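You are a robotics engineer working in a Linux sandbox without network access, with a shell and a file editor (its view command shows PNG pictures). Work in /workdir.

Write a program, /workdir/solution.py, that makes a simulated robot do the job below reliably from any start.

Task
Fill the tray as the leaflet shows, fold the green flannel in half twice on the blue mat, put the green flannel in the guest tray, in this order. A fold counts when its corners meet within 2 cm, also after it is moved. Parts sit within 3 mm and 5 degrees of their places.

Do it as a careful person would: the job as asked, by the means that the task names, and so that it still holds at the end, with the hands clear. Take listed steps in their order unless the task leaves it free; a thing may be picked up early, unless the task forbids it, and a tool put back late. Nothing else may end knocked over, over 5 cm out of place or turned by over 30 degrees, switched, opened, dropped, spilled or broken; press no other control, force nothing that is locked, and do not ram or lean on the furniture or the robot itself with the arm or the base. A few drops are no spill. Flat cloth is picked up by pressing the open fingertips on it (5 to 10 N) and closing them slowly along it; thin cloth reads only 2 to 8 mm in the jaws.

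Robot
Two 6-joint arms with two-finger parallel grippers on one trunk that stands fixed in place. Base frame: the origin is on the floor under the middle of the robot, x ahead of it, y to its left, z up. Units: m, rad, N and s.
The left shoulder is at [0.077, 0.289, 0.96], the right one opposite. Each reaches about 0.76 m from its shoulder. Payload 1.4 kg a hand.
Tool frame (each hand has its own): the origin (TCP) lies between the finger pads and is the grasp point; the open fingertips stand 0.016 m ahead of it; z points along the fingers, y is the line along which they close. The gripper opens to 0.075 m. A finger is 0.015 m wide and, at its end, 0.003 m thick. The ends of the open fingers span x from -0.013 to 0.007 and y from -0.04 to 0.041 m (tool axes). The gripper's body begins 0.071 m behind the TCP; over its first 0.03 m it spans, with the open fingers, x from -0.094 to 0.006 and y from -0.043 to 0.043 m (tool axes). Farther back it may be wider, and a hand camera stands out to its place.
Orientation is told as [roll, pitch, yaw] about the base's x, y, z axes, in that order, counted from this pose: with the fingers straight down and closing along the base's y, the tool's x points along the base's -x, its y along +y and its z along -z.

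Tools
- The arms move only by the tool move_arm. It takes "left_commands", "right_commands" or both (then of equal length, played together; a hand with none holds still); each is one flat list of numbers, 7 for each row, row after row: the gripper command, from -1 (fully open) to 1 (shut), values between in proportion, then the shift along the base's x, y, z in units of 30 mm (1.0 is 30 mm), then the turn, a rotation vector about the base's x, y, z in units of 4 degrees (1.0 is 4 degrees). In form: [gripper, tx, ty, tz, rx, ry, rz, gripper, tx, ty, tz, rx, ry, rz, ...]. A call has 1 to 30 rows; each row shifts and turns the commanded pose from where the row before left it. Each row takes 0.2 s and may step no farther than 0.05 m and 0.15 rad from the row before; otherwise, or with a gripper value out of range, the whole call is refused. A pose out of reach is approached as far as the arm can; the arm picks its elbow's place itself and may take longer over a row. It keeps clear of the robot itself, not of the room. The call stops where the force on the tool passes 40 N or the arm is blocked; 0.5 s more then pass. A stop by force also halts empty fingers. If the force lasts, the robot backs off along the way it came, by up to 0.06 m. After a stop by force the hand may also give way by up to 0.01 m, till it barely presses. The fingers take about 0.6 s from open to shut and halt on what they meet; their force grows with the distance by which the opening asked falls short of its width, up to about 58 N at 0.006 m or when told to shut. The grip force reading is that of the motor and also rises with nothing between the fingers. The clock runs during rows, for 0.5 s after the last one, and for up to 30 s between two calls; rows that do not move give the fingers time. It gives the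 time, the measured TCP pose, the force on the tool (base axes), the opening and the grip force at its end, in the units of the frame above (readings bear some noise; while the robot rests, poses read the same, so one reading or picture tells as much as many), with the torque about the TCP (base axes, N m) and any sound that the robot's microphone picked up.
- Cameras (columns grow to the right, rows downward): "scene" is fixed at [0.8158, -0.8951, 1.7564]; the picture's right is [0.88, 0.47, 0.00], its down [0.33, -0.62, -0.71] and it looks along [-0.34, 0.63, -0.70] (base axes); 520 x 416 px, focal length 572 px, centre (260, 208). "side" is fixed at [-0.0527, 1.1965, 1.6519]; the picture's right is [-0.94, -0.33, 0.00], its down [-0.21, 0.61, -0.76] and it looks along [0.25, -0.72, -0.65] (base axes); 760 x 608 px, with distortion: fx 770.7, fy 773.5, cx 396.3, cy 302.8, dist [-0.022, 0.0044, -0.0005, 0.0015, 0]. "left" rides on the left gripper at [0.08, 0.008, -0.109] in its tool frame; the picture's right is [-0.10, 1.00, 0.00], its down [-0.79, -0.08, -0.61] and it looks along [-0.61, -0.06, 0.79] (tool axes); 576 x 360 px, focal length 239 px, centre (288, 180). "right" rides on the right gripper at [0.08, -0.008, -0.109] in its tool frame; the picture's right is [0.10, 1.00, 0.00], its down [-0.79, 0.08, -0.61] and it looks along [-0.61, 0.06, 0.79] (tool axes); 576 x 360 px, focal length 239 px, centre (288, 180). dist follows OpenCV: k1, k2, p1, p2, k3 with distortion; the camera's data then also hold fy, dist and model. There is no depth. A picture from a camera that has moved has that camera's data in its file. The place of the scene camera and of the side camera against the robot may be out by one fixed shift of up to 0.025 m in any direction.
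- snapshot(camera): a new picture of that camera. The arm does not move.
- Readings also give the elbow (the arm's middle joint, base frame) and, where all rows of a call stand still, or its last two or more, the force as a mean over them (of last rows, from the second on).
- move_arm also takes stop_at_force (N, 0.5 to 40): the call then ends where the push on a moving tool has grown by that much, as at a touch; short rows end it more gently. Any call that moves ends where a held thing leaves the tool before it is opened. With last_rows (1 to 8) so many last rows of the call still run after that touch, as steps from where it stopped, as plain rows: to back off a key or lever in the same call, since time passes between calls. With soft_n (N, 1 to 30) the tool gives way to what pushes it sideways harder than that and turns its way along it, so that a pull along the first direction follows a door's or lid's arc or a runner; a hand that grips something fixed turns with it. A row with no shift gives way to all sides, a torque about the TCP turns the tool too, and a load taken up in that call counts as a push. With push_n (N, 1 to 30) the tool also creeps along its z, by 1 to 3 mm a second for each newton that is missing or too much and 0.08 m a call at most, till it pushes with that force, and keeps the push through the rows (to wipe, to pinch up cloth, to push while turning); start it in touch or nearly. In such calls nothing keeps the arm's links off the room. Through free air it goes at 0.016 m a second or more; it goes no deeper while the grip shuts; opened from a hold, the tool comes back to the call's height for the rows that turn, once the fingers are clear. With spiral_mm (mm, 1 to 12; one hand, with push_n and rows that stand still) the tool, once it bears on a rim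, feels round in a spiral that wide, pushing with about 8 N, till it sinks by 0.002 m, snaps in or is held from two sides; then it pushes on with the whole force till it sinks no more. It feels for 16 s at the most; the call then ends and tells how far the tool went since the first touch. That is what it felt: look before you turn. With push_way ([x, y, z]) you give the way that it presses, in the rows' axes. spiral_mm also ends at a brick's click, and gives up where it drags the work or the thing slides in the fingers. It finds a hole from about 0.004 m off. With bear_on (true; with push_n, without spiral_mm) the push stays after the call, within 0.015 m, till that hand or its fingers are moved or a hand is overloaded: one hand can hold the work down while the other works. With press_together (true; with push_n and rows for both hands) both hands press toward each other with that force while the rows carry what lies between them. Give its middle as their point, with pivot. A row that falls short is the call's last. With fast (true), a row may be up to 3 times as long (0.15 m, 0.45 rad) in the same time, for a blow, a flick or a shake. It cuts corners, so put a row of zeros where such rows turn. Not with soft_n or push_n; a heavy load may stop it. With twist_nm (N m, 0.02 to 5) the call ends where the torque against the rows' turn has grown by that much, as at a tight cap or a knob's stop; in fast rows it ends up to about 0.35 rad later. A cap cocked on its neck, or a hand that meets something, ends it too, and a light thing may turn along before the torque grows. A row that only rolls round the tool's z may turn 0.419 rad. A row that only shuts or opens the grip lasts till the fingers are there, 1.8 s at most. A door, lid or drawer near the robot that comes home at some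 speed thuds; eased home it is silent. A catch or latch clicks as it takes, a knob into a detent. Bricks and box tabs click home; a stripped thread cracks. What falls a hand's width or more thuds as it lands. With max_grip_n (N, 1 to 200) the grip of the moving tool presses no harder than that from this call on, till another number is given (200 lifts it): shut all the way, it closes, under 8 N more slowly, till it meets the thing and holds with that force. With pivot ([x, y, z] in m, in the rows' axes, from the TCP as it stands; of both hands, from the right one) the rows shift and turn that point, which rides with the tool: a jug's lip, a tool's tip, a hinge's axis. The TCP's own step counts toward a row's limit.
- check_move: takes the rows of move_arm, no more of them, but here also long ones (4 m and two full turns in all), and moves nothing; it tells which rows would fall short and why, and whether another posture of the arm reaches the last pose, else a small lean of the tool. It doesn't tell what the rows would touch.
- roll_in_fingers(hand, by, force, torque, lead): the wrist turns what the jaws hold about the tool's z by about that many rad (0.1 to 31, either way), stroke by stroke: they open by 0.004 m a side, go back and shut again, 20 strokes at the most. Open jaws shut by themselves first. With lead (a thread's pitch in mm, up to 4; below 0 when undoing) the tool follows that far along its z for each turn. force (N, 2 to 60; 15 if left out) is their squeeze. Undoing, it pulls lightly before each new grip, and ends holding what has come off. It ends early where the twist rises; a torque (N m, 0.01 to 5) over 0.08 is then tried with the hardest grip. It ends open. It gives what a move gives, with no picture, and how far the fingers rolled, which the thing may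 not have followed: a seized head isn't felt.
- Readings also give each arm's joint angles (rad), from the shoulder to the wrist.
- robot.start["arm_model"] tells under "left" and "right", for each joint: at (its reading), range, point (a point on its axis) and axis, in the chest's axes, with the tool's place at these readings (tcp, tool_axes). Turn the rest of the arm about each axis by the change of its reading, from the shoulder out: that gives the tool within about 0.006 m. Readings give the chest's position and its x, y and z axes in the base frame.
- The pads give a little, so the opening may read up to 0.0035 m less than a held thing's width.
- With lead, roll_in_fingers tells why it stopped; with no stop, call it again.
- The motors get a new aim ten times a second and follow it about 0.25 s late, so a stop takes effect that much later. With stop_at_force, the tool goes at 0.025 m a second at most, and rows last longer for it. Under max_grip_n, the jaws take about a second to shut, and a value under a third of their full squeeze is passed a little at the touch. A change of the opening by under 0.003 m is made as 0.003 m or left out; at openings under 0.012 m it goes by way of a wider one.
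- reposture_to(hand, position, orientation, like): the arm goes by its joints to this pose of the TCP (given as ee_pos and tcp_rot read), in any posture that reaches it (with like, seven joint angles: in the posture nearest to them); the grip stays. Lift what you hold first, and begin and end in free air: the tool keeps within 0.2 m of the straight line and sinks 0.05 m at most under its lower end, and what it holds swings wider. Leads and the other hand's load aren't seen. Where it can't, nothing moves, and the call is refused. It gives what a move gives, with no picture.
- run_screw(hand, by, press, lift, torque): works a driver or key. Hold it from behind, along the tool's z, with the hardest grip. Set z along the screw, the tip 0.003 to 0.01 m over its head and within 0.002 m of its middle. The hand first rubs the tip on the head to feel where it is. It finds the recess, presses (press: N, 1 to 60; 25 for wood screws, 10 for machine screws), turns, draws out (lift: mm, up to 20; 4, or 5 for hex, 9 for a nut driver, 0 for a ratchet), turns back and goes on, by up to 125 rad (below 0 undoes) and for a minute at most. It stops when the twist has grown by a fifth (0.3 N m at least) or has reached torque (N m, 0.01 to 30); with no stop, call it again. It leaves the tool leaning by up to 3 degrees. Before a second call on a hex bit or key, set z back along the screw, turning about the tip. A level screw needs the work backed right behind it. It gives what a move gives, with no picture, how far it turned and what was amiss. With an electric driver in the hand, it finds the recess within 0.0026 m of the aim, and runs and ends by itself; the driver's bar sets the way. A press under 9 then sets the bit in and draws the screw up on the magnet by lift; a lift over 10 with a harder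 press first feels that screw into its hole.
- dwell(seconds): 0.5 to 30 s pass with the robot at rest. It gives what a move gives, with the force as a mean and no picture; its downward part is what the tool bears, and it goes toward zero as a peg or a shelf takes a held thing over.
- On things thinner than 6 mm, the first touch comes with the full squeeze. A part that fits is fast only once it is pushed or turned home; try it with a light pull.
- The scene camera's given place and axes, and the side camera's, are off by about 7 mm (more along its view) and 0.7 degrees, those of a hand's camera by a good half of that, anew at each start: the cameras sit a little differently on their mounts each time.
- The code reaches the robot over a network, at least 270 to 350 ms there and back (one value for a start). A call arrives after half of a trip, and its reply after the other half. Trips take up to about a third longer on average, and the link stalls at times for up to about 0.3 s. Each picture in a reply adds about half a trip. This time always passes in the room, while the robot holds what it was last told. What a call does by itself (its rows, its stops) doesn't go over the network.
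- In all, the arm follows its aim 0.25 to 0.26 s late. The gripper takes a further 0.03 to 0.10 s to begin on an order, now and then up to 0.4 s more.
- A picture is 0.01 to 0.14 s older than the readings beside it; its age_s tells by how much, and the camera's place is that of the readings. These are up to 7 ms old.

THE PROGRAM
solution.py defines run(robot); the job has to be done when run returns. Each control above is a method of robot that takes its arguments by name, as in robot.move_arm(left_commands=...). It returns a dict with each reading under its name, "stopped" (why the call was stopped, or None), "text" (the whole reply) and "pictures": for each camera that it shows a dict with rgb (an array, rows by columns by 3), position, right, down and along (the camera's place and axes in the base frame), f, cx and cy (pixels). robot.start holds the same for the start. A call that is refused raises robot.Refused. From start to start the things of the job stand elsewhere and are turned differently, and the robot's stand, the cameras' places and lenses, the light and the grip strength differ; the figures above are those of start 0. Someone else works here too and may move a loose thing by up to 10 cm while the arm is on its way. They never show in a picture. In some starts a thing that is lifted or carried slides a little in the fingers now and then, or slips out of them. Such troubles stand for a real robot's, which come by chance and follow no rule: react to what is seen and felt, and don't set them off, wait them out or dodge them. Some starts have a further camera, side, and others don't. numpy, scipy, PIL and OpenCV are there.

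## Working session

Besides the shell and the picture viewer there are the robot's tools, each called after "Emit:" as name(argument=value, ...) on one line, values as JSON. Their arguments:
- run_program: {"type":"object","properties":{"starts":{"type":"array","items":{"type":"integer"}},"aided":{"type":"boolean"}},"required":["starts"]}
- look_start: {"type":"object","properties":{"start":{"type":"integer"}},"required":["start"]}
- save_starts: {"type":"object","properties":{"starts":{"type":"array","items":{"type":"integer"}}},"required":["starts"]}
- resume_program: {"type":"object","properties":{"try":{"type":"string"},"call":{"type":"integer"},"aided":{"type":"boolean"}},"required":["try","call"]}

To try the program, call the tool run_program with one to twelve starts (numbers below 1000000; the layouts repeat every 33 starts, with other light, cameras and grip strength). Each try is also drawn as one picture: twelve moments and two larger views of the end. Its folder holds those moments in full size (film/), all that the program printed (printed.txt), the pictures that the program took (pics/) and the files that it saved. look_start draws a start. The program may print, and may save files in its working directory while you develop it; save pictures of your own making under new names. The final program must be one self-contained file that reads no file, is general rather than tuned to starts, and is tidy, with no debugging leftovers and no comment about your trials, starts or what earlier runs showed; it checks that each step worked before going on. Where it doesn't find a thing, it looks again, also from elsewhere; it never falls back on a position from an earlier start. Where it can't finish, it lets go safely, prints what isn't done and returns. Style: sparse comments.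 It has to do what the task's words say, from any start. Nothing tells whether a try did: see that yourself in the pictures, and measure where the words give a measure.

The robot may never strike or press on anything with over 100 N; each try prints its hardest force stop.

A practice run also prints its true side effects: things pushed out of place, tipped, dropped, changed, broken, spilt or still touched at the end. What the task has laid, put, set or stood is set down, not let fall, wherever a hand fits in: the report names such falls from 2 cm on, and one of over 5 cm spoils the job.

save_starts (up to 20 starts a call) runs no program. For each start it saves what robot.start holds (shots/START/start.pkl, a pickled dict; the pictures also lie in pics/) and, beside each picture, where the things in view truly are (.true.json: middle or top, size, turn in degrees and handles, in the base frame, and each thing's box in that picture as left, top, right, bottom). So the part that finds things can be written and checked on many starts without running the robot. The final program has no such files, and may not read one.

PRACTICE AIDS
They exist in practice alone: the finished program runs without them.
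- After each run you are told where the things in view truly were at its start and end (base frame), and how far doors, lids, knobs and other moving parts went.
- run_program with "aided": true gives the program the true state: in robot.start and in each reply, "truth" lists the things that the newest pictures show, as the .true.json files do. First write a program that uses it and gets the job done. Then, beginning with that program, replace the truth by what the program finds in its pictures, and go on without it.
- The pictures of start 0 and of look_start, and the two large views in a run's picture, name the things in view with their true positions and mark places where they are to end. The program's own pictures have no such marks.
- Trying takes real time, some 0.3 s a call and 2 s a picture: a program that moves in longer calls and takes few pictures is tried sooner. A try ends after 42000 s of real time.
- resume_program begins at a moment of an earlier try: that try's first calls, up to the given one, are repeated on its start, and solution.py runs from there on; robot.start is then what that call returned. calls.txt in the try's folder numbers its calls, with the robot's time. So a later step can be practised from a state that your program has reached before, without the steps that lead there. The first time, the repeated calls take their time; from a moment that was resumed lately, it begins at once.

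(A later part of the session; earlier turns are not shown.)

```bash
cd /workdir; cat src/plan.py src/fill.py
```

```text
# ---------------------------------------------------------------- choosing grips

PAD = 0.008


class Grip:
    """A way to hold a part: the pads' point on it (mm), the hand's heading, the width, and how far to open to let go."""

    def __init__(self, point, heading, width, play=10, cost=0.0, seats=True):
        self.point, self.heading, self.width, self.play = np.array(point) / 1000, heading, width / 1000, play / 1000
        self.cost, self.seats = cost, seats
        self.wide = min(self.width + 0.018, JAW)

    def hold(self, lean):
        """The tool's pose in the part's frame."""
        R = tool_rot(self.heading, lean)
        return self.point - PAD * R[:, 2], R


class Part(Thing):
    """A thing with its place on its host: the point in the host's frame, and how deep it is sunk there."""

    def __init__(self, name, shape, grips, squeeze, host, place, sunk):
        super().__init__(name, shape)
        self.grips, self.squeeze, self.host, self.place, self.sunk = grips, squeeze, host, np.array(place), sunk
        self.seated = False

    @property
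    def seat(self):
        return compose(self.host.pose, (self.place, rz(np.pi / 2 * isinstance(self.host, Fixtures))))

    def copies(self, pose):
        """The poses that look the same."""
        count = 24 if self.shape.is_round else 2
        return [(pose[0], pose[1] @ rz(2 * np.pi * k / count)) for k in range(count)]


def kit(tray):
    """The parts in the leaflet's order."""
    square = np.pi / 2
    by_body = [Grip((0, 0, 49), 0, 29.8), Grip((0, 0, 76), 0, 20.6, cost=0.3)]
    parts = [Part(f'{colour} bottle', bottle(colour), by_body, 25, tray, at(hole, HOLE_FLOOR), TRAY_HIGH - HOLE_FLOOR)
             for colour, (hole, _) in zip(('green', 'orange', 'pink'), HOLES)]
    grips = [Grip((0, 0, 56), square, 24.5), Grip((0, 0, 52), 0, 16), Grip((0, 0, 15), square, 22.6, cost=0.1, seats=False)]
    tube = Part('toothpaste', TUBE, grips, 20, tray, at(HOLES[3][0], TUBE_FLOOR), TRAY_HIGH - TUBE_FLOOR)
    pot = Part('pot', POT, [Grip((0, 0, 34), 0, 48)], 25, tray, at(POT_SEAT, POT_FLOOR), TRAY_HIGH - POT_FLOOR)
    grips = [Grip((0, 0, 19.6), 0, 54, 7), Grip((37.5, 0, 19.6), square, 3, 11, 0.2), Grip((-37.5, 0, 19.6), square, 3, 11, 0.2),
             Grip((0, 25.5, 19.6), 0, 3, 11, 0.2), Grip((0, -25.5, 19.6), 0, 3, 11, 0.2)]
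    dish = Part('dish', DISH, grips, 25, tray, at(DISH_SEAT, DISH_FLOOR), TRAY_HIGH - DISH_FLOOR)
    candle = Part('candle', CANDLE, [Grip((0, 0, 27), 0, 37.6)], 15, pot, (0, 0, 0.005), 0.04)
    soap = Part('soap', SOAP, [Grip((0, 0, 18), square, 58, 3), Grip((0, 0, 18), 0, 36, 3, 0.1)], 15, dish, (0, 0, 0.0045), 0.013)
    lid = Part('lid', LID, [Grip((0, 0, 24), 0, 15.2)], 20, pot, (0, 0, 0.0389), 0.0059)
    return parts + [tube, pot, dish, candle, soap, lid]


class Move:
    """One lift: which arm holds the part how, the copies of its pose at both ends, and how well that suits."""

    def __init__(self, arm, grip, lean, start, goal, merit):
        self.arm, self.grip, self.lean, self.start, self.goal, self.merit = arm, grip, lean, start, goal, merit
        self.hold = grip.hold(lean)
        self.seats = False


class Planner:
    LEANS = np.arange(-0.6, 1.15, 0.1)

    def __init__(self, rig, part):
        self.rig, self.part = rig, part
        self.ways = list(itertools.product(rig.arms.values(), part.grips, self.LEANS))
        self.known = {}

    def ease(self, arm, tool, opening):
        """From 0 to 1: how freely the hand can come straight down to this pose."""
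        if slack(ik(arm.hand, tool)) < -0.15:
            return 0.0
        qs = [arm.joints_for(shifted(tool, z * UP)) for z in (0, 0.007, 0.03, 0.06)]
        loose = min(min(map(slack, qs[:3])) - 0.04, slack(qs[3]) - 0.01) / 0.1
        if loose <= 0:
            return 0.0
        ignore = self.part, self.part.host
        if self.rig.clearance(arm, qs[:1], opening, TABLE, ignore, False) < 0.002:
            return 0.0
        room = (self.rig.clearance(arm, qs[1:], opening, TABLE, ignore, False) - 0.002) / 0.009
        return max(0.0, min(loose, room, 1.0))

    def best_copy(self, way, pose, taking):
        key = way, pose[0].tobytes(), pose[1].tobytes(), taking
            arm, grip, lean = way
            hold, best = grip.hold(lean), (0.0, None)

            def twist(copy_):
                tool = compose(copy_, hold)
                return abs(wrap(bearing(tool[1][:, 1]) - np.pi / 2 - facing(arm.hand, tool[0])))

            for copy_ in sorted(self.part.copies(pose), key=twist):
                most = 1 - 0.1 * twist(copy_)
                if most > best[0] and twist(copy_) < 2.2:
                    ease = most * self.ease(arm, compose(copy_, hold), grip.wide if taking else grip.width + grip.play)
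                    best = max(best, (ease, copy_), key=lambda pair: pair[0])
            self.known[key] = best

    def move(self, start, goal, seating, least=0.0):
        """The best single lift between two poses, if it is better than that."""
        def most(way):
            return 1 - way[1].cost - 0.3 * abs(way[2] - 0.3)

        best = None
        for way in sorted(self.ways, key=most, reverse=True):
            if most(way) <= least or seating and not way[1].seats:
                continue
            ease, first = self.best_copy(way, start, True)
            if ease * most(way) > least:
                other, last = self.best_copy(way, goal, False)
                if min(ease, other) * most(way) > least:
                    least = min(ease, other) * most(way)
                    best = Move(*way, first, last, least)
        return best

    def stops(self):
        """Poses in the tray's bay where the part can be set down to be taken anew."""
        tray = flat_pose(self.rig.world.tray)
        yaws = (0.0,) if self.part.shape.is_round else np.arange(8) * np.pi / 8
        for offset, yaw in itertools.product(((0.02, 0), (0.045, 0.04), (0.045, -0.04), (-0.03, 0)), yaws):
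            stop = compose(tray, (at(BAY + offset, BAY_FLOOR), rz(yaw)))
            if all(thing.distance(stop[0]) > self.part.shape.radius + 0.02 for thing in self.rig.things if thing is not self.part):
                yield stop

    def first_move(self, wary=True):
        """The lift that takes the part to its seat, or else to a stop on the way."""
        start, seat = self.part.pose, self.part.seat
        best = self.move(start, seat, True)
        if best:
            best.seats = True
            if best.merit > 0.35 or not wary:
                return best
        least = 1.6 * best.merit if best else 0.0
        for stop in self.stops():
            there = self.move(start, stop, False, least)
            onward = there and self.move(stop, seat, True, least)
            if onward:
                best, least = there, min(there.merit, onward.merit) + 0.02
        return best


# ---------------------------------------------------------------- filling the tray

ABOVE_PARTS = TABLE + 0.085
FOUND, FOLLOWED = 0.33, 0.16
LOOKOUTS = (((-0.14, -0.21), 0.0), ((-0.02, -0.23), 0.0), ((0.06, -0.2), 1.0), ((0.06, -0.25), -1.0), ((0.21, -0.2), 0.0))


class Filler:
    def __init__(self, rig):
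        self.rig = rig
        self.tray = Fixtures(rig.world)
        self.parts = kit(self.tray)
        rig.lowest, rig.heap = ABOVE_PARTS, 0.05

    # ---- finding

    def screens(self, part):
        return [self.tray] + [thing for thing in self.rig.things if thing is not part]

    def set_down(self, part, pose):
        on_tray = floor_at(pose[0][:2], self.rig.world.tray) > TABLE
        part.put(pose, self.tray if on_tray else None)
        if part not in self.rig.things:
            self.rig.things.append(part)

    def refit(self, part, views, shift=0.003, least=FOUND):
        """Follow a resting part over a short way; None if it is out of sight."""
        fit = Fit(part.shape, part.pose, views, standing_doubt(part.shape, shift, 40 * shift), self.screens(part))
        note('refit', self, part, fit)
        if fit.merit > least:
            self.set_down(part, fit.pose)
        return fit.merit > least if fit.seen > 0.4 or fit.merit > least else None

    def survey(self):
        """Find the parts that are not yet in their places."""
        rig, arm = self.rig, self.rig.arms['right']
        views = []
        for offset, spin in LOOKOUTS:
            with contextlib.suppress(Trouble):
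                views.append(rig.inspect(arm, carry(self.tray.pose, at(offset, 0.02)), 0.31, spin=spin))
        rig.park(arm)
        loose = sorted((part for part in self.parts if not part.seated), key=lambda part: part.shape in (POT, TUBE, LID))
        lost = [part for part in loose if part not in rig.things or not self.refit(part, views)]
        rig.things = [thing for thing in rig.things if thing not in lost]
        xy = rig.world.tray[:2] + np.mgrid[-0.27:0.33:0.003, -0.42:0.12:0.003].reshape(2, -1).T
        spots = np.c_[xy, floor_at(xy, rig.world.tray)]
        spots = spots[leaflet_distance(spots, rig.world.tray) > -0.02]
        for part in lost:
            free = np.all([thing.distance(spots + 0.005 * UP) > 0.005 for thing in rig.things] + [spots[:, 2] > 0], 0)
            fit = find_standing(part.shape, views, spots[free], self.screens(part))
            note('found', self, part, fit)
            if fit.merit > FOUND:
                self.set_down(part, fit.pose)

    # ---- moving

    def steer(self, arm, offset, goal, gain=0.8):
        """Move the aim by what a frame on the tool still misses of its goal; gives what it misses then."""
        miss = gap(goal, compose(arm.pose, offset))
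        step = np.where(np.abs(miss) > [0.004, 0.004, 0.004, 0.03, 0.03, 0.03], 1.0, gain) * miss
        aim = compose(nudged(compose(arm.aimed(), offset), step), invert(offset))
        if not self.rig.line(arm, aim, pace=0.012, rest=1):
            raise Trouble(f'the {arm.hand} hand has met something')
        return gap(goal, compose(arm.pose, offset))

    def aloft(self, arm, tool, least, opening=None):
        """The lowest pose over this one from which the hand can travel."""
        best = (-1.0, None)
        for rise in np.arange(least, least + 0.16, 0.015):
            pose = arm.leaning(shifted(tool, rise * UP), most=0.3, margin=0.02)
            if pose:
                room = self.rig.clearance(arm, [arm.joints_for(pose)], opening)
                best = max(best, (room, pose), key=lambda pair: pair[0])
                if room > 0.018:
                    break
        if best[1] is None:
            raise Trouble(f'the {arm.hand} arm has no room to rise')
        return best[1]

    def rise(self, arm, least=0.02):
        tool = arm.pose
        self.rig.line(arm, shifted(tool, least * UP), self.aloft(arm, tool, least + 0.01), pace=0.018)

    def close_in(self, part, move):
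        """Bring the open fingers down around the part, watching it all the way."""
        rig, arm = self.rig, move.arm
        twin = compose(invert(part.pose), move.start)
        offset = invert(move.hold)

        def goal(rise):
            return shifted(compose(part.pose, twin), rise * UP)

        rig.travel(arm, self.aloft(arm, compose(move.start, move.hold), 0.05, move.grip.wide), move.grip.wide)
        view = rig.look(arm)
        if any(self.refit(other, [view], least=FOLLOWED) is False for other in self.parts if other in rig.things and not other.seated):
            raise Trouble('a part has been moved')
        over = part.shape.height - move.grip.point[2] + 0.02
        rig.line(arm, compose(goal(over + 0.012), move.hold), pace=0.02)
        for rises in ((over,), (over / 2, 0.006)):
            for rise in rises:
                self.steer(arm, offset, goal(rise))
            if not self.refit(part, [rig.look(arm)], 0.002, FOLLOWED):
                raise Trouble(f'the {part.name} has been moved')
        for _ in range(6):
            miss = self.steer(arm, offset, goal(0))
            note('close in', self, part, miss)
            if norm(miss[:2]) < 0.0013 and abs(miss[2]) < 0.0012:
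                break
        return twin

    def take(self, part, move):
        rig, arm = self.rig, move.arm
        twin = self.close_in(part, move)
        rig.jaws(arm, 0, max_grip_n=part.squeeze)
        rig.send({arm.hand: [arm.aim] * 2})
        note('shut', self, part, arm.opening - move.grip.width)
        if not move.grip.width - 0.006 < arm.opening < move.grip.width + 0.004 or arm.opening < 0.0003:
            raise Trouble(f'the {part.name} is not in the fingers')
        view = rig.look(arm)
        standing, aimed = compose(part.pose, twin), compose(arm.pose, invert(move.hold))
        closing = arm.pose[1][:, 1]
        guess = standing[0] + closing * (closing @ (aimed[0] - standing[0])), standing[1]
        if not part.shape.is_round:
            guess = guess[0], rz(gap(aimed, standing)[5]) @ guess[1]
        fit = Fit(part.shape, guess, [view], standing_doubt(part.shape, 0.001, 0.03), self.screens(part), (4, 3, 2, 2))
        note('gripped', self, part, fit)
        part.put(fit.pose if fit.merit > FOLLOWED else guess, arm)
        outline = carry(part.local, np.vstack([part.shape.points[::5], part.shape.points[::5] * [1, 1, 0.5]]))
        arm.load = np.c_[outline, np.zeros(len(outline))]
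        rig.lowest = TABLE
        self.rise(arm)
        self.watch_hold(part, move)

    def watch_hold(self, part, move):
        """See how the part sits in the fingers."""
        arm = move.arm
        if arm.opening < max(move.grip.width - 0.008, 0.0003):
            raise Trouble(f'the {part.name} has slipped out of the fingers')
        view = self.rig.look(arm)
        pad, closing = carry(arm.pose, PAD * UP), arm.pose[1][:, 1]
        level = cross(closing, UP)
        fits = []
        for slide, pivot in ((0.0003, 0.006), (0.005, 0.1)):
            twists = [np.r_[way, 0, 0, 0] for way in (slide * UP, 0.4 * slide * level, 0.0003 * closing)]
            twists += [np.r_[cross(way, part.pose[0] - pad), way] for way in (pivot * closing, 0.006 * level, (1e-4 if part.shape.is_round else 0.01) * UP)]
            fits.append(Fit(part.shape, part.pose, [view], np.transpose(twists) @ twists, self.screens(part), (9, 6, 4, 3, 2, 2)[3 * (slide < 0.001):]))
        fit = fits[1] if fits[1].met > fits[0].met + 0.1 else fits[0]
        note('held', self, part, fit, fits)
        if fit.merit > FOLLOWED:
            part.put(fit.pose, arm)
        if part.host in self.parts and norm(part.pose[0] - part.seat[0]) < 0.08:
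            self.refit(part.host, [view], 0.0007)

    def lower(self, part, move):
        """Bring the held part down into its place; true if it got there."""
        rig, arm = self.rig, move.arm
        twin = compose(invert(part.seat), move.goal) if move.seats else None
        sunk = part.sunk if move.seats else 0.0
        short = max(0.0, sunk - move.grip.point[2] + 0.01) if part.shape is CANDLE else 0.0

        def goal(rise):
            return shifted(compose(part.seat, twin) if twin else move.goal, rise * UP)

        def to(rise):
            return self.steer(arm, part.local, goal(rise))

        rig.travel(arm, self.aloft(arm, compose(goal(0), invert(part.local)), sunk + 0.03), pace=0.025)
        self.watch_hold(part, move)
        for attempt in range(4):
            rig.line(arm, compose(goal(sunk + 0.028), invert(part.local)), pace=0.018)
            for rise in (0.02, 0.013):
                to(sunk + rise)
            self.watch_hold(part, move)
            for rise in (0.008, 0.005, 0.003, 0.002, 0.002, 0.002):
                miss = to(sunk + rise)
                note('over', self, part, rise, miss)
                if rise < 0.004 and norm(miss[:2]) < 0.0006:
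                    break
            for rise in np.r_[np.arange(sunk - 0.003, short + 0.002, -0.006), short, short, short, short]:
                miss = to(rise)
                lag = (arm.pose[0] - arm.aimed()[0])[2]
                note('in', self, part, rise, miss, lag)
                if lag > 0.02 or rise == short and miss[2] > -0.0007:
                    break
            if rise - miss[2] < max(short + 0.003, sunk - 0.005):
                return True
        return False

    def release(self, part, move):
        rig, arm = self.rig, move.arm
        self.watch_hold(part, move)
        note('letting go', self, part, gap(part.pose, move.goal))
        pose = part.pose
        rig.jaws(arm, move.grip.width + move.grip.play, 3)
        rig.send({arm.hand: [arm.aim] * 2})
        arm.load = np.zeros((0, 4))
        self.set_down(part, compose(part.seat, (np.zeros(3), part.seat[1].T @ move.goal[1])) if move.seats else (at(pose[0], move.goal[0][2]), pose[1]))
        rig.world.tray_may_move(0.0007)
        rig.lowest = ABOVE_PARTS
        self.rise(arm, part.shape.height - move.grip.point[2] + 0.02)

    def check(self, part, arm):
        """Look whether the part sits in its place."""
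        view = self.rig.inspect(arm, carry(part.seat, part.shape.middle), 0.22)
        doubt = np.diag([0.002, 0.002, 0.0005, 0.01, 0.01, 1e-4 if part.shape.is_round else 0.05]) ** 2
        fit = Fit(part.shape, part.pose, [view], doubt, self.screens(part))
        note('check', self, part, fit, gap(fit.pose, part.pose))
        part.seated = True
        if fit.merit > FOUND:
            self.set_down(part, fit.pose)

    def seat(self, part):
        rig = self.rig
        for attempt in range(4):
            move = Planner(rig, part).first_move(attempt == 0) if part in rig.things else None
            note('plan', self, part, move)
            try:
                if move is None:
                    raise Trouble(f'the {part.name} cannot be taken')
                self.take(part, move)
                note('lowered', self, part, self.lower(part, move))
                self.release(part, move)
                if move.seats:
                    self.check(part, move.arm)
                rig.park(move.arm)
                if part.seated:
                    return
            except Trouble as trouble:
                note('trouble', self, part, trouble)
                if move:
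                    arm = move.arm
                    if arm.grip > 0.99:
                        rig.jaws(arm, move.grip.wide, 3)
                    if part.base is arm:
                        rig.things.remove(part)
                        part.base = None
                    arm.load, rig.lowest = np.zeros((0, 4)), ABOVE_PARTS
                    self.rise(arm)
                    rig.park(arm)
                self.survey()
```

```bash
cd /workdir; cat src/parts.py; cat src/setup.py
```

```text
# ---------------------------------------------------------------- seeing the parts

# Two ends of a stretch of log(green/red), log(green/blue), and its width.
COLOURS = {'green': (0.26, 0.45, 0.38, 0.48, 0.16), 'orange': (-0.45, 0.5, -0.57, 1.0, 0.07), 'pink': (-0.52, 0.03, -0.35, -0.06, 0.1),
           'white': (-0.03, 0.07, -0.11, 0.13, 0.055), 'teal': (0.12, -0.02, 0.42, -0.07, 0.055), 'lilac': (-0.19, -0.25, -0.16, -0.2, 0.08),
           'red': (-1.0, 0.35, -0.75, 0.1, 0.2), 'bamboo': (-0.23, 0.4, -0.38, 0.8, 0.05), 'blue': (0.1, -0.13, 0.4, -0.3, 0.09)}


def likeness(hues, colour):
    *ends, width = COLOURS[colour]
    a, b = np.float32(ends).reshape(2, 2)
    share = np.clip((hues - a) @ (b - a) / ((b - a) @ (b - a)), 0, 1)
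    return np.clip(2 - norm(hues - a - share[..., None] * (b - a)) / width * 1.3, 0, 1)


def likeness_in_shade(hues, colour, labelled=False):
    """The same for a part that may lie in the hand's warm shadow, or wear a white label."""
    both = np.stack([hues, hues - np.float32([-0.08, 0.11])])
    return np.maximum(likeness(both, colour), labelled * 0.7 * likeness(both, 'white')).max(0)


def ring(z, a, b=None, r=None):
    """A circle, an ellipse, or with r an oblong with round corners; given in mm."""
    angles = (np.arange(40) + 0.5) * np.pi / 20
    way, half = np.c_[np.cos(angles), np.sin(angles)], np.array([a, a if b is None else b])
    return np.c_[way * half if r is None else np.sign(way) * (half - r) + r * way, np.full(40, z)] / 1000


class Piece:
    """A convex piece of a part, spanned by rings."""

    def __init__(self, colour, *rings):
        self.colour = colour
        self.points = np.vstack([ring(*r) for r in rings])
        self.planes = np.unique(ConvexHull(self.points).equations.round(5), axis=0)
        low, high = self.points.min(0), self.points.max(0)
        self.middle, self.half = (low + high) / 2, (high - low) / 2
        self.rounding = rings[1][3] / 1000 if len(rings[1]) > 3 else self.half[:2].min()
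        shares = np.random.default_rng(0).uniform(0, 1, (24, 2))
        sides = ring(*rings[0])[::5].repeat(3, 0), ring(*rings[-1])[::5].repeat(3, 0)
        self.core = (sides[0] + (0.15 + 0.7 * shares[:, :1]) * (sides[1] - sides[0])) * np.c_[0.8 * np.sqrt(shares[:, [1, 1]]), np.ones(24)]

    def crossed(self, points, eye, margin=0.0005):
        room, rate = points @ self.planes[:, :3].T + self.planes[:, 3] + margin, (eye - points) @ self.planes[:, :3].T
        share = -room / np.where(rate == 0, 1e-12, rate)
        return np.where(rate < 0, share, 0).max(1) < np.where(rate >= 0, share, 1).min(1)

    def distance(self, points):
        d = np.abs(points - self.middle) - self.half
        flat = d[..., :2] + self.rounding
        d = np.stack([norm(np.maximum(flat, 0)) + np.minimum(flat.max(-1), 0) - self.rounding, d[..., 2]], -1)
        return norm(np.maximum(d, 0)) + np.minimum(d.max(-1), 0)


class Shape:
    def __init__(self, pieces, rims=(), mouth=None, is_round=True, labelled=False):
        self.pieces, self.is_round, self.labelled = pieces, is_round, labelled
        self.rims = [ring(*r) for r in rims] + ([ring(*mouth)] if mouth else [])
        self.mouth = mouth and Piece(None, (mouth[0] - 0.1, *mouth[1:]), (mouth[0] + 2, *mouth[1:]))
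        self.points = np.vstack([piece.points for piece in pieces])
        self.height, self.radius = self.points[:, 2].max(), norm(self.points[:, :2]).max()
        self.middle = self.height / 2 * UP

    def hides(self, points, eye):
        hidden = np.any([piece.crossed(points, eye) for piece in self.pieces], 0)
        return hidden & ~self.mouth.crossed(points, eye, 0.0) if self.mouth else hidden

    def contour(self, view, camera):
        """Points on its outlines and rims, their outward picture normals, and the piece of each (-1 on a rim)."""
        rows = []
        for k, points in list(enumerate(piece.points for piece in self.pieces)) + [(-1, rim) for rim in self.rims]:
            uv = view.project(points, camera)
            order = cv2.convexHull(uv.astype(np.float32), returnPoints=False)[:, 0]
            loop = np.c_[points, uv][np.r_[order, order[0]]]
            sides = np.diff(loop, axis=0)
            ends = np.cumsum(norm(sides[:, 3:]))
            marks = np.linspace(0, ends[-1], int(np.clip(ends[-1] / 2.5, 8, 120)), endpoint=False)
            i = np.searchsorted(ends, marks, 'right')
            spots = loop[i + 1] - sides[i] * ((ends[i] - marks) / norm(sides[i, 3:]))[:, None]
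            normals = unit(np.roll(spots[:, 3:], -1, 0) - np.roll(spots[:, 3:], 1, 0))[:, ::-1] * [1, -1]
            keep = (normals * unit(sides[i, 3:])[:, ::-1] * [1, -1]).sum(1) > 0.9
            if k < 0:
                keep &= np.any([piece.crossed(spots[:, :3], 2 * spots[:, :3] - camera[0], 0.0012) for piece in self.pieces], 0)
            rows.append(np.c_[spots[:, :3], normals, np.full(len(i), k)][keep])
        rows = np.vstack(rows)
        rows = rows[~np.any([piece.crossed(rows[:, :3], camera[0]) for piece in self.pieces], 0)]
        return rows[:, :3], rows[:, 3:5], rows[:, 5].astype(int)


def bottle(colour):
    return Shape([Piece(colour, (0, 13.5), (1.5, 14.9), (59.5, 14.9), (63.3, 13.7), (66.4, 10.3)),
                  Piece(colour, (66.4, 10.3), (81.3, 10.3), (81.9, 9.7))], labelled=True)


TUBE = Shape([Piece('blue', (0, 11.3), (20.5, 11.3)), Piece('white', (20.5, 11.4), (52, 12.7, 7.3), (84, 14, 0.6))], is_round=False)
DISH = Shape([Piece('teal', (0, 37.2, 25.2, 6), (10, 39, 27, 8), (16.6, 39, 27, 8), (17.5, 38.2, 26.2, 7.2))],
             mouth=(17.2, 35.8, 23.8, 4.5), is_round=False)
SOAP = Shape([Piece('lilac', (0, 24.2, 13.2, 1), (4.8, 29, 18, 6.5), (1.4, 27.6, 16.6, 5), (20.4, 27.6, 16.6, 5), (17, 29, 18, 6.5),
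                    (21.8, 24.2, 13.2, 1))], is_round=False)
POT = Shape([Piece('white', (0, 24), (44.5, 24.1), (44.8, 23.8))], [(44.5, 24.1)], mouth=(44.6, 21.2))
CANDLE = Shape([Piece('red', (0, 17.4), (26.2, 18.9))], [(26.2, 18.9)])
LID = Shape([Piece('bamboo', (0, 20), (5.9, 20)), Piece('bamboo', (5.9, 24), (11.6, 24)),
             Piece('bamboo', (11.6, 7.6), (25.8, 7.6), (26.8, 6.6))], [(11.6, 24)])


class Fixtures:
    """The tray, as what parts rest on, and it and the robot's base plate as they block the view."""

    def __init__(self, world):
        self.world = world

    @property
    def pose(self):
        return flat_pose(self.world.tray)

    def hides(self, points, eye):
        def at_height(z):
            return points + np.clip((z - points[:, 2:]) / np.maximum(eye[2] - points[:, 2:], 1e-3), 0, 1) * (eye - points)

        by_plate = np.any([box_distance(at_height(z), *PLATE) < 0.006 for z in (0.845, 0.895)], 0)
        return by_plate | (tray_distance(at_height(TABLE + TRAY_HIGH - 0.001), self.world.tray) < -0.0005)


class Thing:
    """A shape somewhere: in the room, or riding on the tray or in a hand."""

    def __init__(self, name, shape):
        self.name, self.shape = name, shape
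        self.base = self.local = None

    def put(self, pose, base=None):
        self.base, self.local = base, compose(invert(base.pose), pose) if base else pose

    @property
    def pose(self):
        return compose(self.base.pose, self.local) if self.base else self.local

    def solids(self):
        return [carry(self.pose, piece.points[::2]) for piece in self.shape.pieces]

    def distance(self, points):
        local = carry(invert(self.pose), points)
        return np.min([piece.distance(local) for piece in self.shape.pieces], 0)

    def hides(self, points, eye):
        back = invert(self.pose)
        points, eye = carry(back, points), carry(back, eye)
        if norm(cross(self.shape.middle - eye, unit(points - eye))).min(initial=1) > np.hypot(self.shape.radius, self.shape.height / 2):
            return np.zeros(len(points), bool)
        return self.shape.hides(points, eye)


class Sight:
    """What one view shows of a shape at about a pose."""

    def __init__(self, view, shape, pose, screens):
        self.view, self.shape = view, shape
        points, normals, pieces = shape.contour(view, compose(invert(pose), view.pose))
        self.full = len(points)
        shown = self.shown(carry(pose, points), screens)
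        self.points, self.normals, self.pieces = points[shown], normals[shown], pieces[shown]

    def shown(self, points, screens):
        view = self.view
        shown = view.sees(view.project(points), 4) & (view.local(points)[:, 2] > 0.03)
        for screen in screens:
            shown &= ~screen.hides(points, view.pose[0])
        return shown

    def find(self, pose, reach):
        """The likeliest edge across each point."""
        view, uv, rows = self.view, self.view.project(carry(pose, self.points)), np.arange(len(self.points))
        profiles, offsets = across(view.colour, uv, self.normals, reach + 2)
        level = ndimage.gaussian_filter1d(profiles, 6, axis=1)
        rise = rises(profiles) / norm(level)[..., None]
        strength = np.sqrt(np.maximum(9 * (rise ** 2).sum(-1) - 8 * (rise * unit(level)).sum(-1) ** 2, 0))
        hues = sample(view.hues, uv[:, None] + offsets[:, None] * self.normals[:, None])
        own = np.ones_like(strength)
        for k, piece in enumerate(self.shape.pieces):
            own[self.pieces == k] = likeness_in_shade(hues[self.pieces == k], piece.colour, self.shape.labelled and k == 0)
        fitting = 0.15 + np.roll(own, 9, 1) * (1 - 0.5 * np.roll(own, -9, 1))
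        crests = (strength == ndimage.maximum_filter1d(strength, 5, axis=1)) & (np.abs(offsets) <= reach) & (strength > 0.025)
        merit = crests * np.sqrt(np.minimum(strength, 0.25)) * fitting * np.exp(-(offsets / reach) ** 2)
        i = np.clip(merit.argmax(1), 1, len(offsets) - 2)
        a, b, c = (strength[rows, i + k] for k in (-1, 0, 1))
        self.found = uv + self.normals * (offsets[i] + 0.125 * np.clip((a - c) / np.minimum(a - 2 * b + c, -1e-9), -1, 1))[:, None]
        self.trust = crests[rows, i] * np.minimum(b / 0.08, 1) * np.minimum(2 * fitting[rows, i], 1)

    def misfit(self, pose):
        points = carry(pose, self.points)
        pull = self.view.pull(points, self.normals)
        return ((self.found - self.view.project(points)) * self.normals).sum(1), np.c_[pull, cross(points - pose[0], pull)]


class Fit:
    """A shape's pose, drawn from a guess to the edges in the views; the doubt is the spread of its twist."""

    def __init__(self, shape, guess, views, doubt, screens=(), reaches=(6, 4, 3, 2, 2)):
        info, twist, self.pose = np.linalg.inv(doubt), np.zeros(6), guess
        self.met, self.colour, self.seen, self.sights = 0.0, 0.0, 0.0, []
        for reach in reaches:
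            sights = [s for s in (Sight(view, shape, self.pose, screens) for view in views) if len(s.points) > max(10, 0.2 * s.full)]
            if not sights:
                return
            for sight in sights:
                sight.find(self.pose, reach)
            trust = np.concatenate([sight.trust for sight in sights])
            for scale in (reach / 2, reach / 3, reach / 4):
                miss, J = map(np.concatenate, zip(*(sight.misfit(self.pose) for sight in sights)))
                weight = trust * edge_weights(miss, scale)
                twist = twist + np.linalg.solve(J.T * weight @ J + info, J.T @ (weight * miss) - info @ twist)
                self.pose = nudged(guess, twist)
        self.sights, self.spread = sights, np.linalg.inv(J.T * weight @ J + info)
        self.seen = sum(len(sight.points) / sight.full for sight in sights)
        self.met = np.mean(trust * np.exp(-(miss / 1.0) ** 2))
        shades = []
        for sight, piece in itertools.product(sights, shape.pieces):
            core = carry(self.pose, piece.core)
            hues = sample(sight.view.hues, sight.view.project(core))[sight.shown(core, screens)]
            shades += [np.max([likeness_in_shade(hues, p.colour, shape.labelled and piece is shape.pieces[0]) for p in shape.pieces], 0)]
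        self.colour = np.concatenate(shades + [[0]]).mean()

    @property
    def merit(self):
        return self.met * self.colour * min(1.0, 0.5 + self.seen)


def standing_doubt(shape, shift, yaw=0.3):
    return np.diag([shift, shift, 0.0004, 0.003, 0.003, 1e-4 if shape.is_round else yaw]) ** 2


def grain_of(view):
    """For each pixel the direction of its edge as a doubled angle, short where there is none."""
    if view.grain is None:
        logs = np.log(view.colour)
        g = slopes(np.dstack([logs.mean(2), 2 * (logs - logs.mean(2, keepdims=True))]), 0.8)
        gx, gy = g[..., :4], g[..., 4:]
        tensor = cv2.GaussianBlur(np.dstack([(gx * gx - gy * gy).sum(2), 2 * (gx * gy).sum(2), (gx * gx + gy * gy).sum(2)]), (0, 0), 0.7)
        view.grain = tensor[..., :2] / (tensor[..., 2:] + np.float32(0.02 ** 2))
    return view.grain


def along_grain(view, uv, normals):
    nx, ny = np.moveaxis(normals, -1, 0)
    return (sample(grain_of(view), uv) * np.stack([nx * nx - ny * ny, 2 * nx * ny], -1)).sum(-1)


def likely_spots(shape, views, spots, screens):
    """The spots where the views best show the shape's colours and rims, the likeliest first."""
    total, count = np.zeros(len(spots)), np.zeros(len(spots))
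    around = ring(1000 * shape.height, 1000 * shape.radius + 6)[::5]
    for view in views:
        maps = {piece.colour: likeness(view.hues, piece.colour).astype(np.float32) for piece in shape.pieces}
        middles = spots + shape.middle
        shown = view.sees(view.project(middles), 6) & (view.local(middles)[:, 2] > 0.05)
        for screen in screens:
            shown[shown] = ~screen.hides(middles[shown], view.pose[0])
        count[shown] += 1
        shown &= np.max([sample(cv2.dilate(m, np.ones((7, 7))), view.project(middles)) for m in maps.values()], 0) > 0.3
        if not shown.any():
            continue

        def pixels(points):
            return view.project(spots[shown, None] + points)

        total[shown] += np.mean([sample(maps[p.colour], pixels(p.core[::3] * [0.7, 0.7, 1])).mean(1) for p in shape.pieces], 0)
        total[shown] -= 0.4 * sample(maps[shape.pieces[-1].colour], pixels(around)).mean(1)
        for rim in shape.rims[:shape.is_round]:
            uv = pixels(rim[::2])
            total[shown] += 2 * along_grain(view, uv, unit(np.roll(uv, 1, 1) - np.roll(uv, -1, 1))[..., ::-1] * [1, -1]).mean(1)
    score = total / (count + 0.7)
    for _ in range(4):
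        best = spots[score.argmax()]
        yield best
        score[norm(spots - best) < 0.015] = -1


def best_of(shape, views, poses, shifts, screens):
    """Of all these poses with all these shifts, the one whose contour runs best along the views' edges."""
    scores = np.zeros((len(poses), len(shifts)))
    for score, pose in zip(scores, poses):
        count = 10
        for sight in (Sight(view, shape, pose, screens) for view in views):
            if len(sight.points) > 10:
                uv = sight.view.project(carry(pose, sight.points[::2]) + shifts[:, None])
                score += along_grain(sight.view, uv, sight.normals[::2]).sum(1)
                for k, piece in enumerate(shape.pieces):
                    own = sight.pieces[::2] == k
                    if own.any():
                        score += 0.5 * likeness(sample(sight.view.hues, uv[:, own] - 3 * sight.normals[::2][own]), piece.colour).sum(1)
                count += uv.shape[1]
        score /= count
    i, j = np.unravel_index(scores.argmax(), scores.shape)
    return shifted(poses[i], shifts[j])


def square_of(reach, step):
    return np.array([(x, y, 0) for x, y in itertools.product(np.arange(-reach, reach + 1e-6, step), repeat=2)])


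def find_standing(shape, views, spots, screens):
    """The best fit of the shape, upright on one of the spots."""
    fits = []
    for spot in likely_spots(shape, views, spots, screens):
        yaws = (0.0,) if shape.is_round else np.arange(15) * np.pi / 15
        guess = best_of(shape, views, [(spot, rz(yaw)) for yaw in yaws], square_of(0.012, 0.0015), screens)
        fits.append(Fit(shape, guess, views, standing_doubt(shape, 0.003, 0.15), screens, (4, 3, 3, 3)))
        if fits[-1].merit > 0.45:
            break
    return max(fits, key=lambda fit: fit.merit)


# ---------------------------------------------------------------- getting the bearings

def get_bearings(rig):
    """Find mat and tray, and learn from them where the hands and their cameras truly are."""
    for hand, arm in rig.arms.items():
        rig.swing(arm, [ik(hand, PARKED[hand])], opening=JAW)
    views = [rig.picture(camera) for camera in rig.cameras]
    scans = [(scan_table(v, False, (0.45, 0.0), (0.25, 0.3)), scan_table(v, True, (0.47, 0.35), (0.25, 0.4))) for v in views]
    (tray, _), (mat, _) = max(scans, key=lambda scan: scan[0][1] + scan[1][1])
    rig.world = World(tray, mat)
    for hand, arm in rig.arms.items():
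        for k, (offset, distance, lean, spin, swerve) in enumerate((((0.0, 0.06), 0.36, 0.15, 0, 0), ((0.03, 0.0), 0.3, 0.2, 0.9, -0.3),
                                                                    ((0.0, 0.05), 0.3, 0.2, -0.9, 0.3), ((0.06, 0.0), 0.27, 0.55, 0, 0))):
            for more in np.arange(0, 0.6, 0.1):
                pose = watching(hand, at(rig.world.tray[:2] + offset, TABLE + 0.02), distance, lean + more, spin, swerve)
                pose[0][2] = max(pose[0][2], 0.9)
                if arm.reaches(pose, 0.08):
                    break
            rig.swing(arm, [arm.joints_for(pose)], rest=1)
            view = rig.picture(hand)
            if k == 0:
                arm.mount = fit_mount([view, View(rig.robot.start['pictures'][hand])], arm.given_mount)
            rig.place_view(view)
        stretched = np.array([-SIDE[hand] * facing(hand, rig.world.tray) - 0.25, 0.95, 0.6, 1.43, np.pi / 2, 0.0])
        rig.swing(arm, [stretched], rest=1)
        rig.look(arm)
        rig.swing(arm, [ik(hand, PARKED[hand])])
    return views
```

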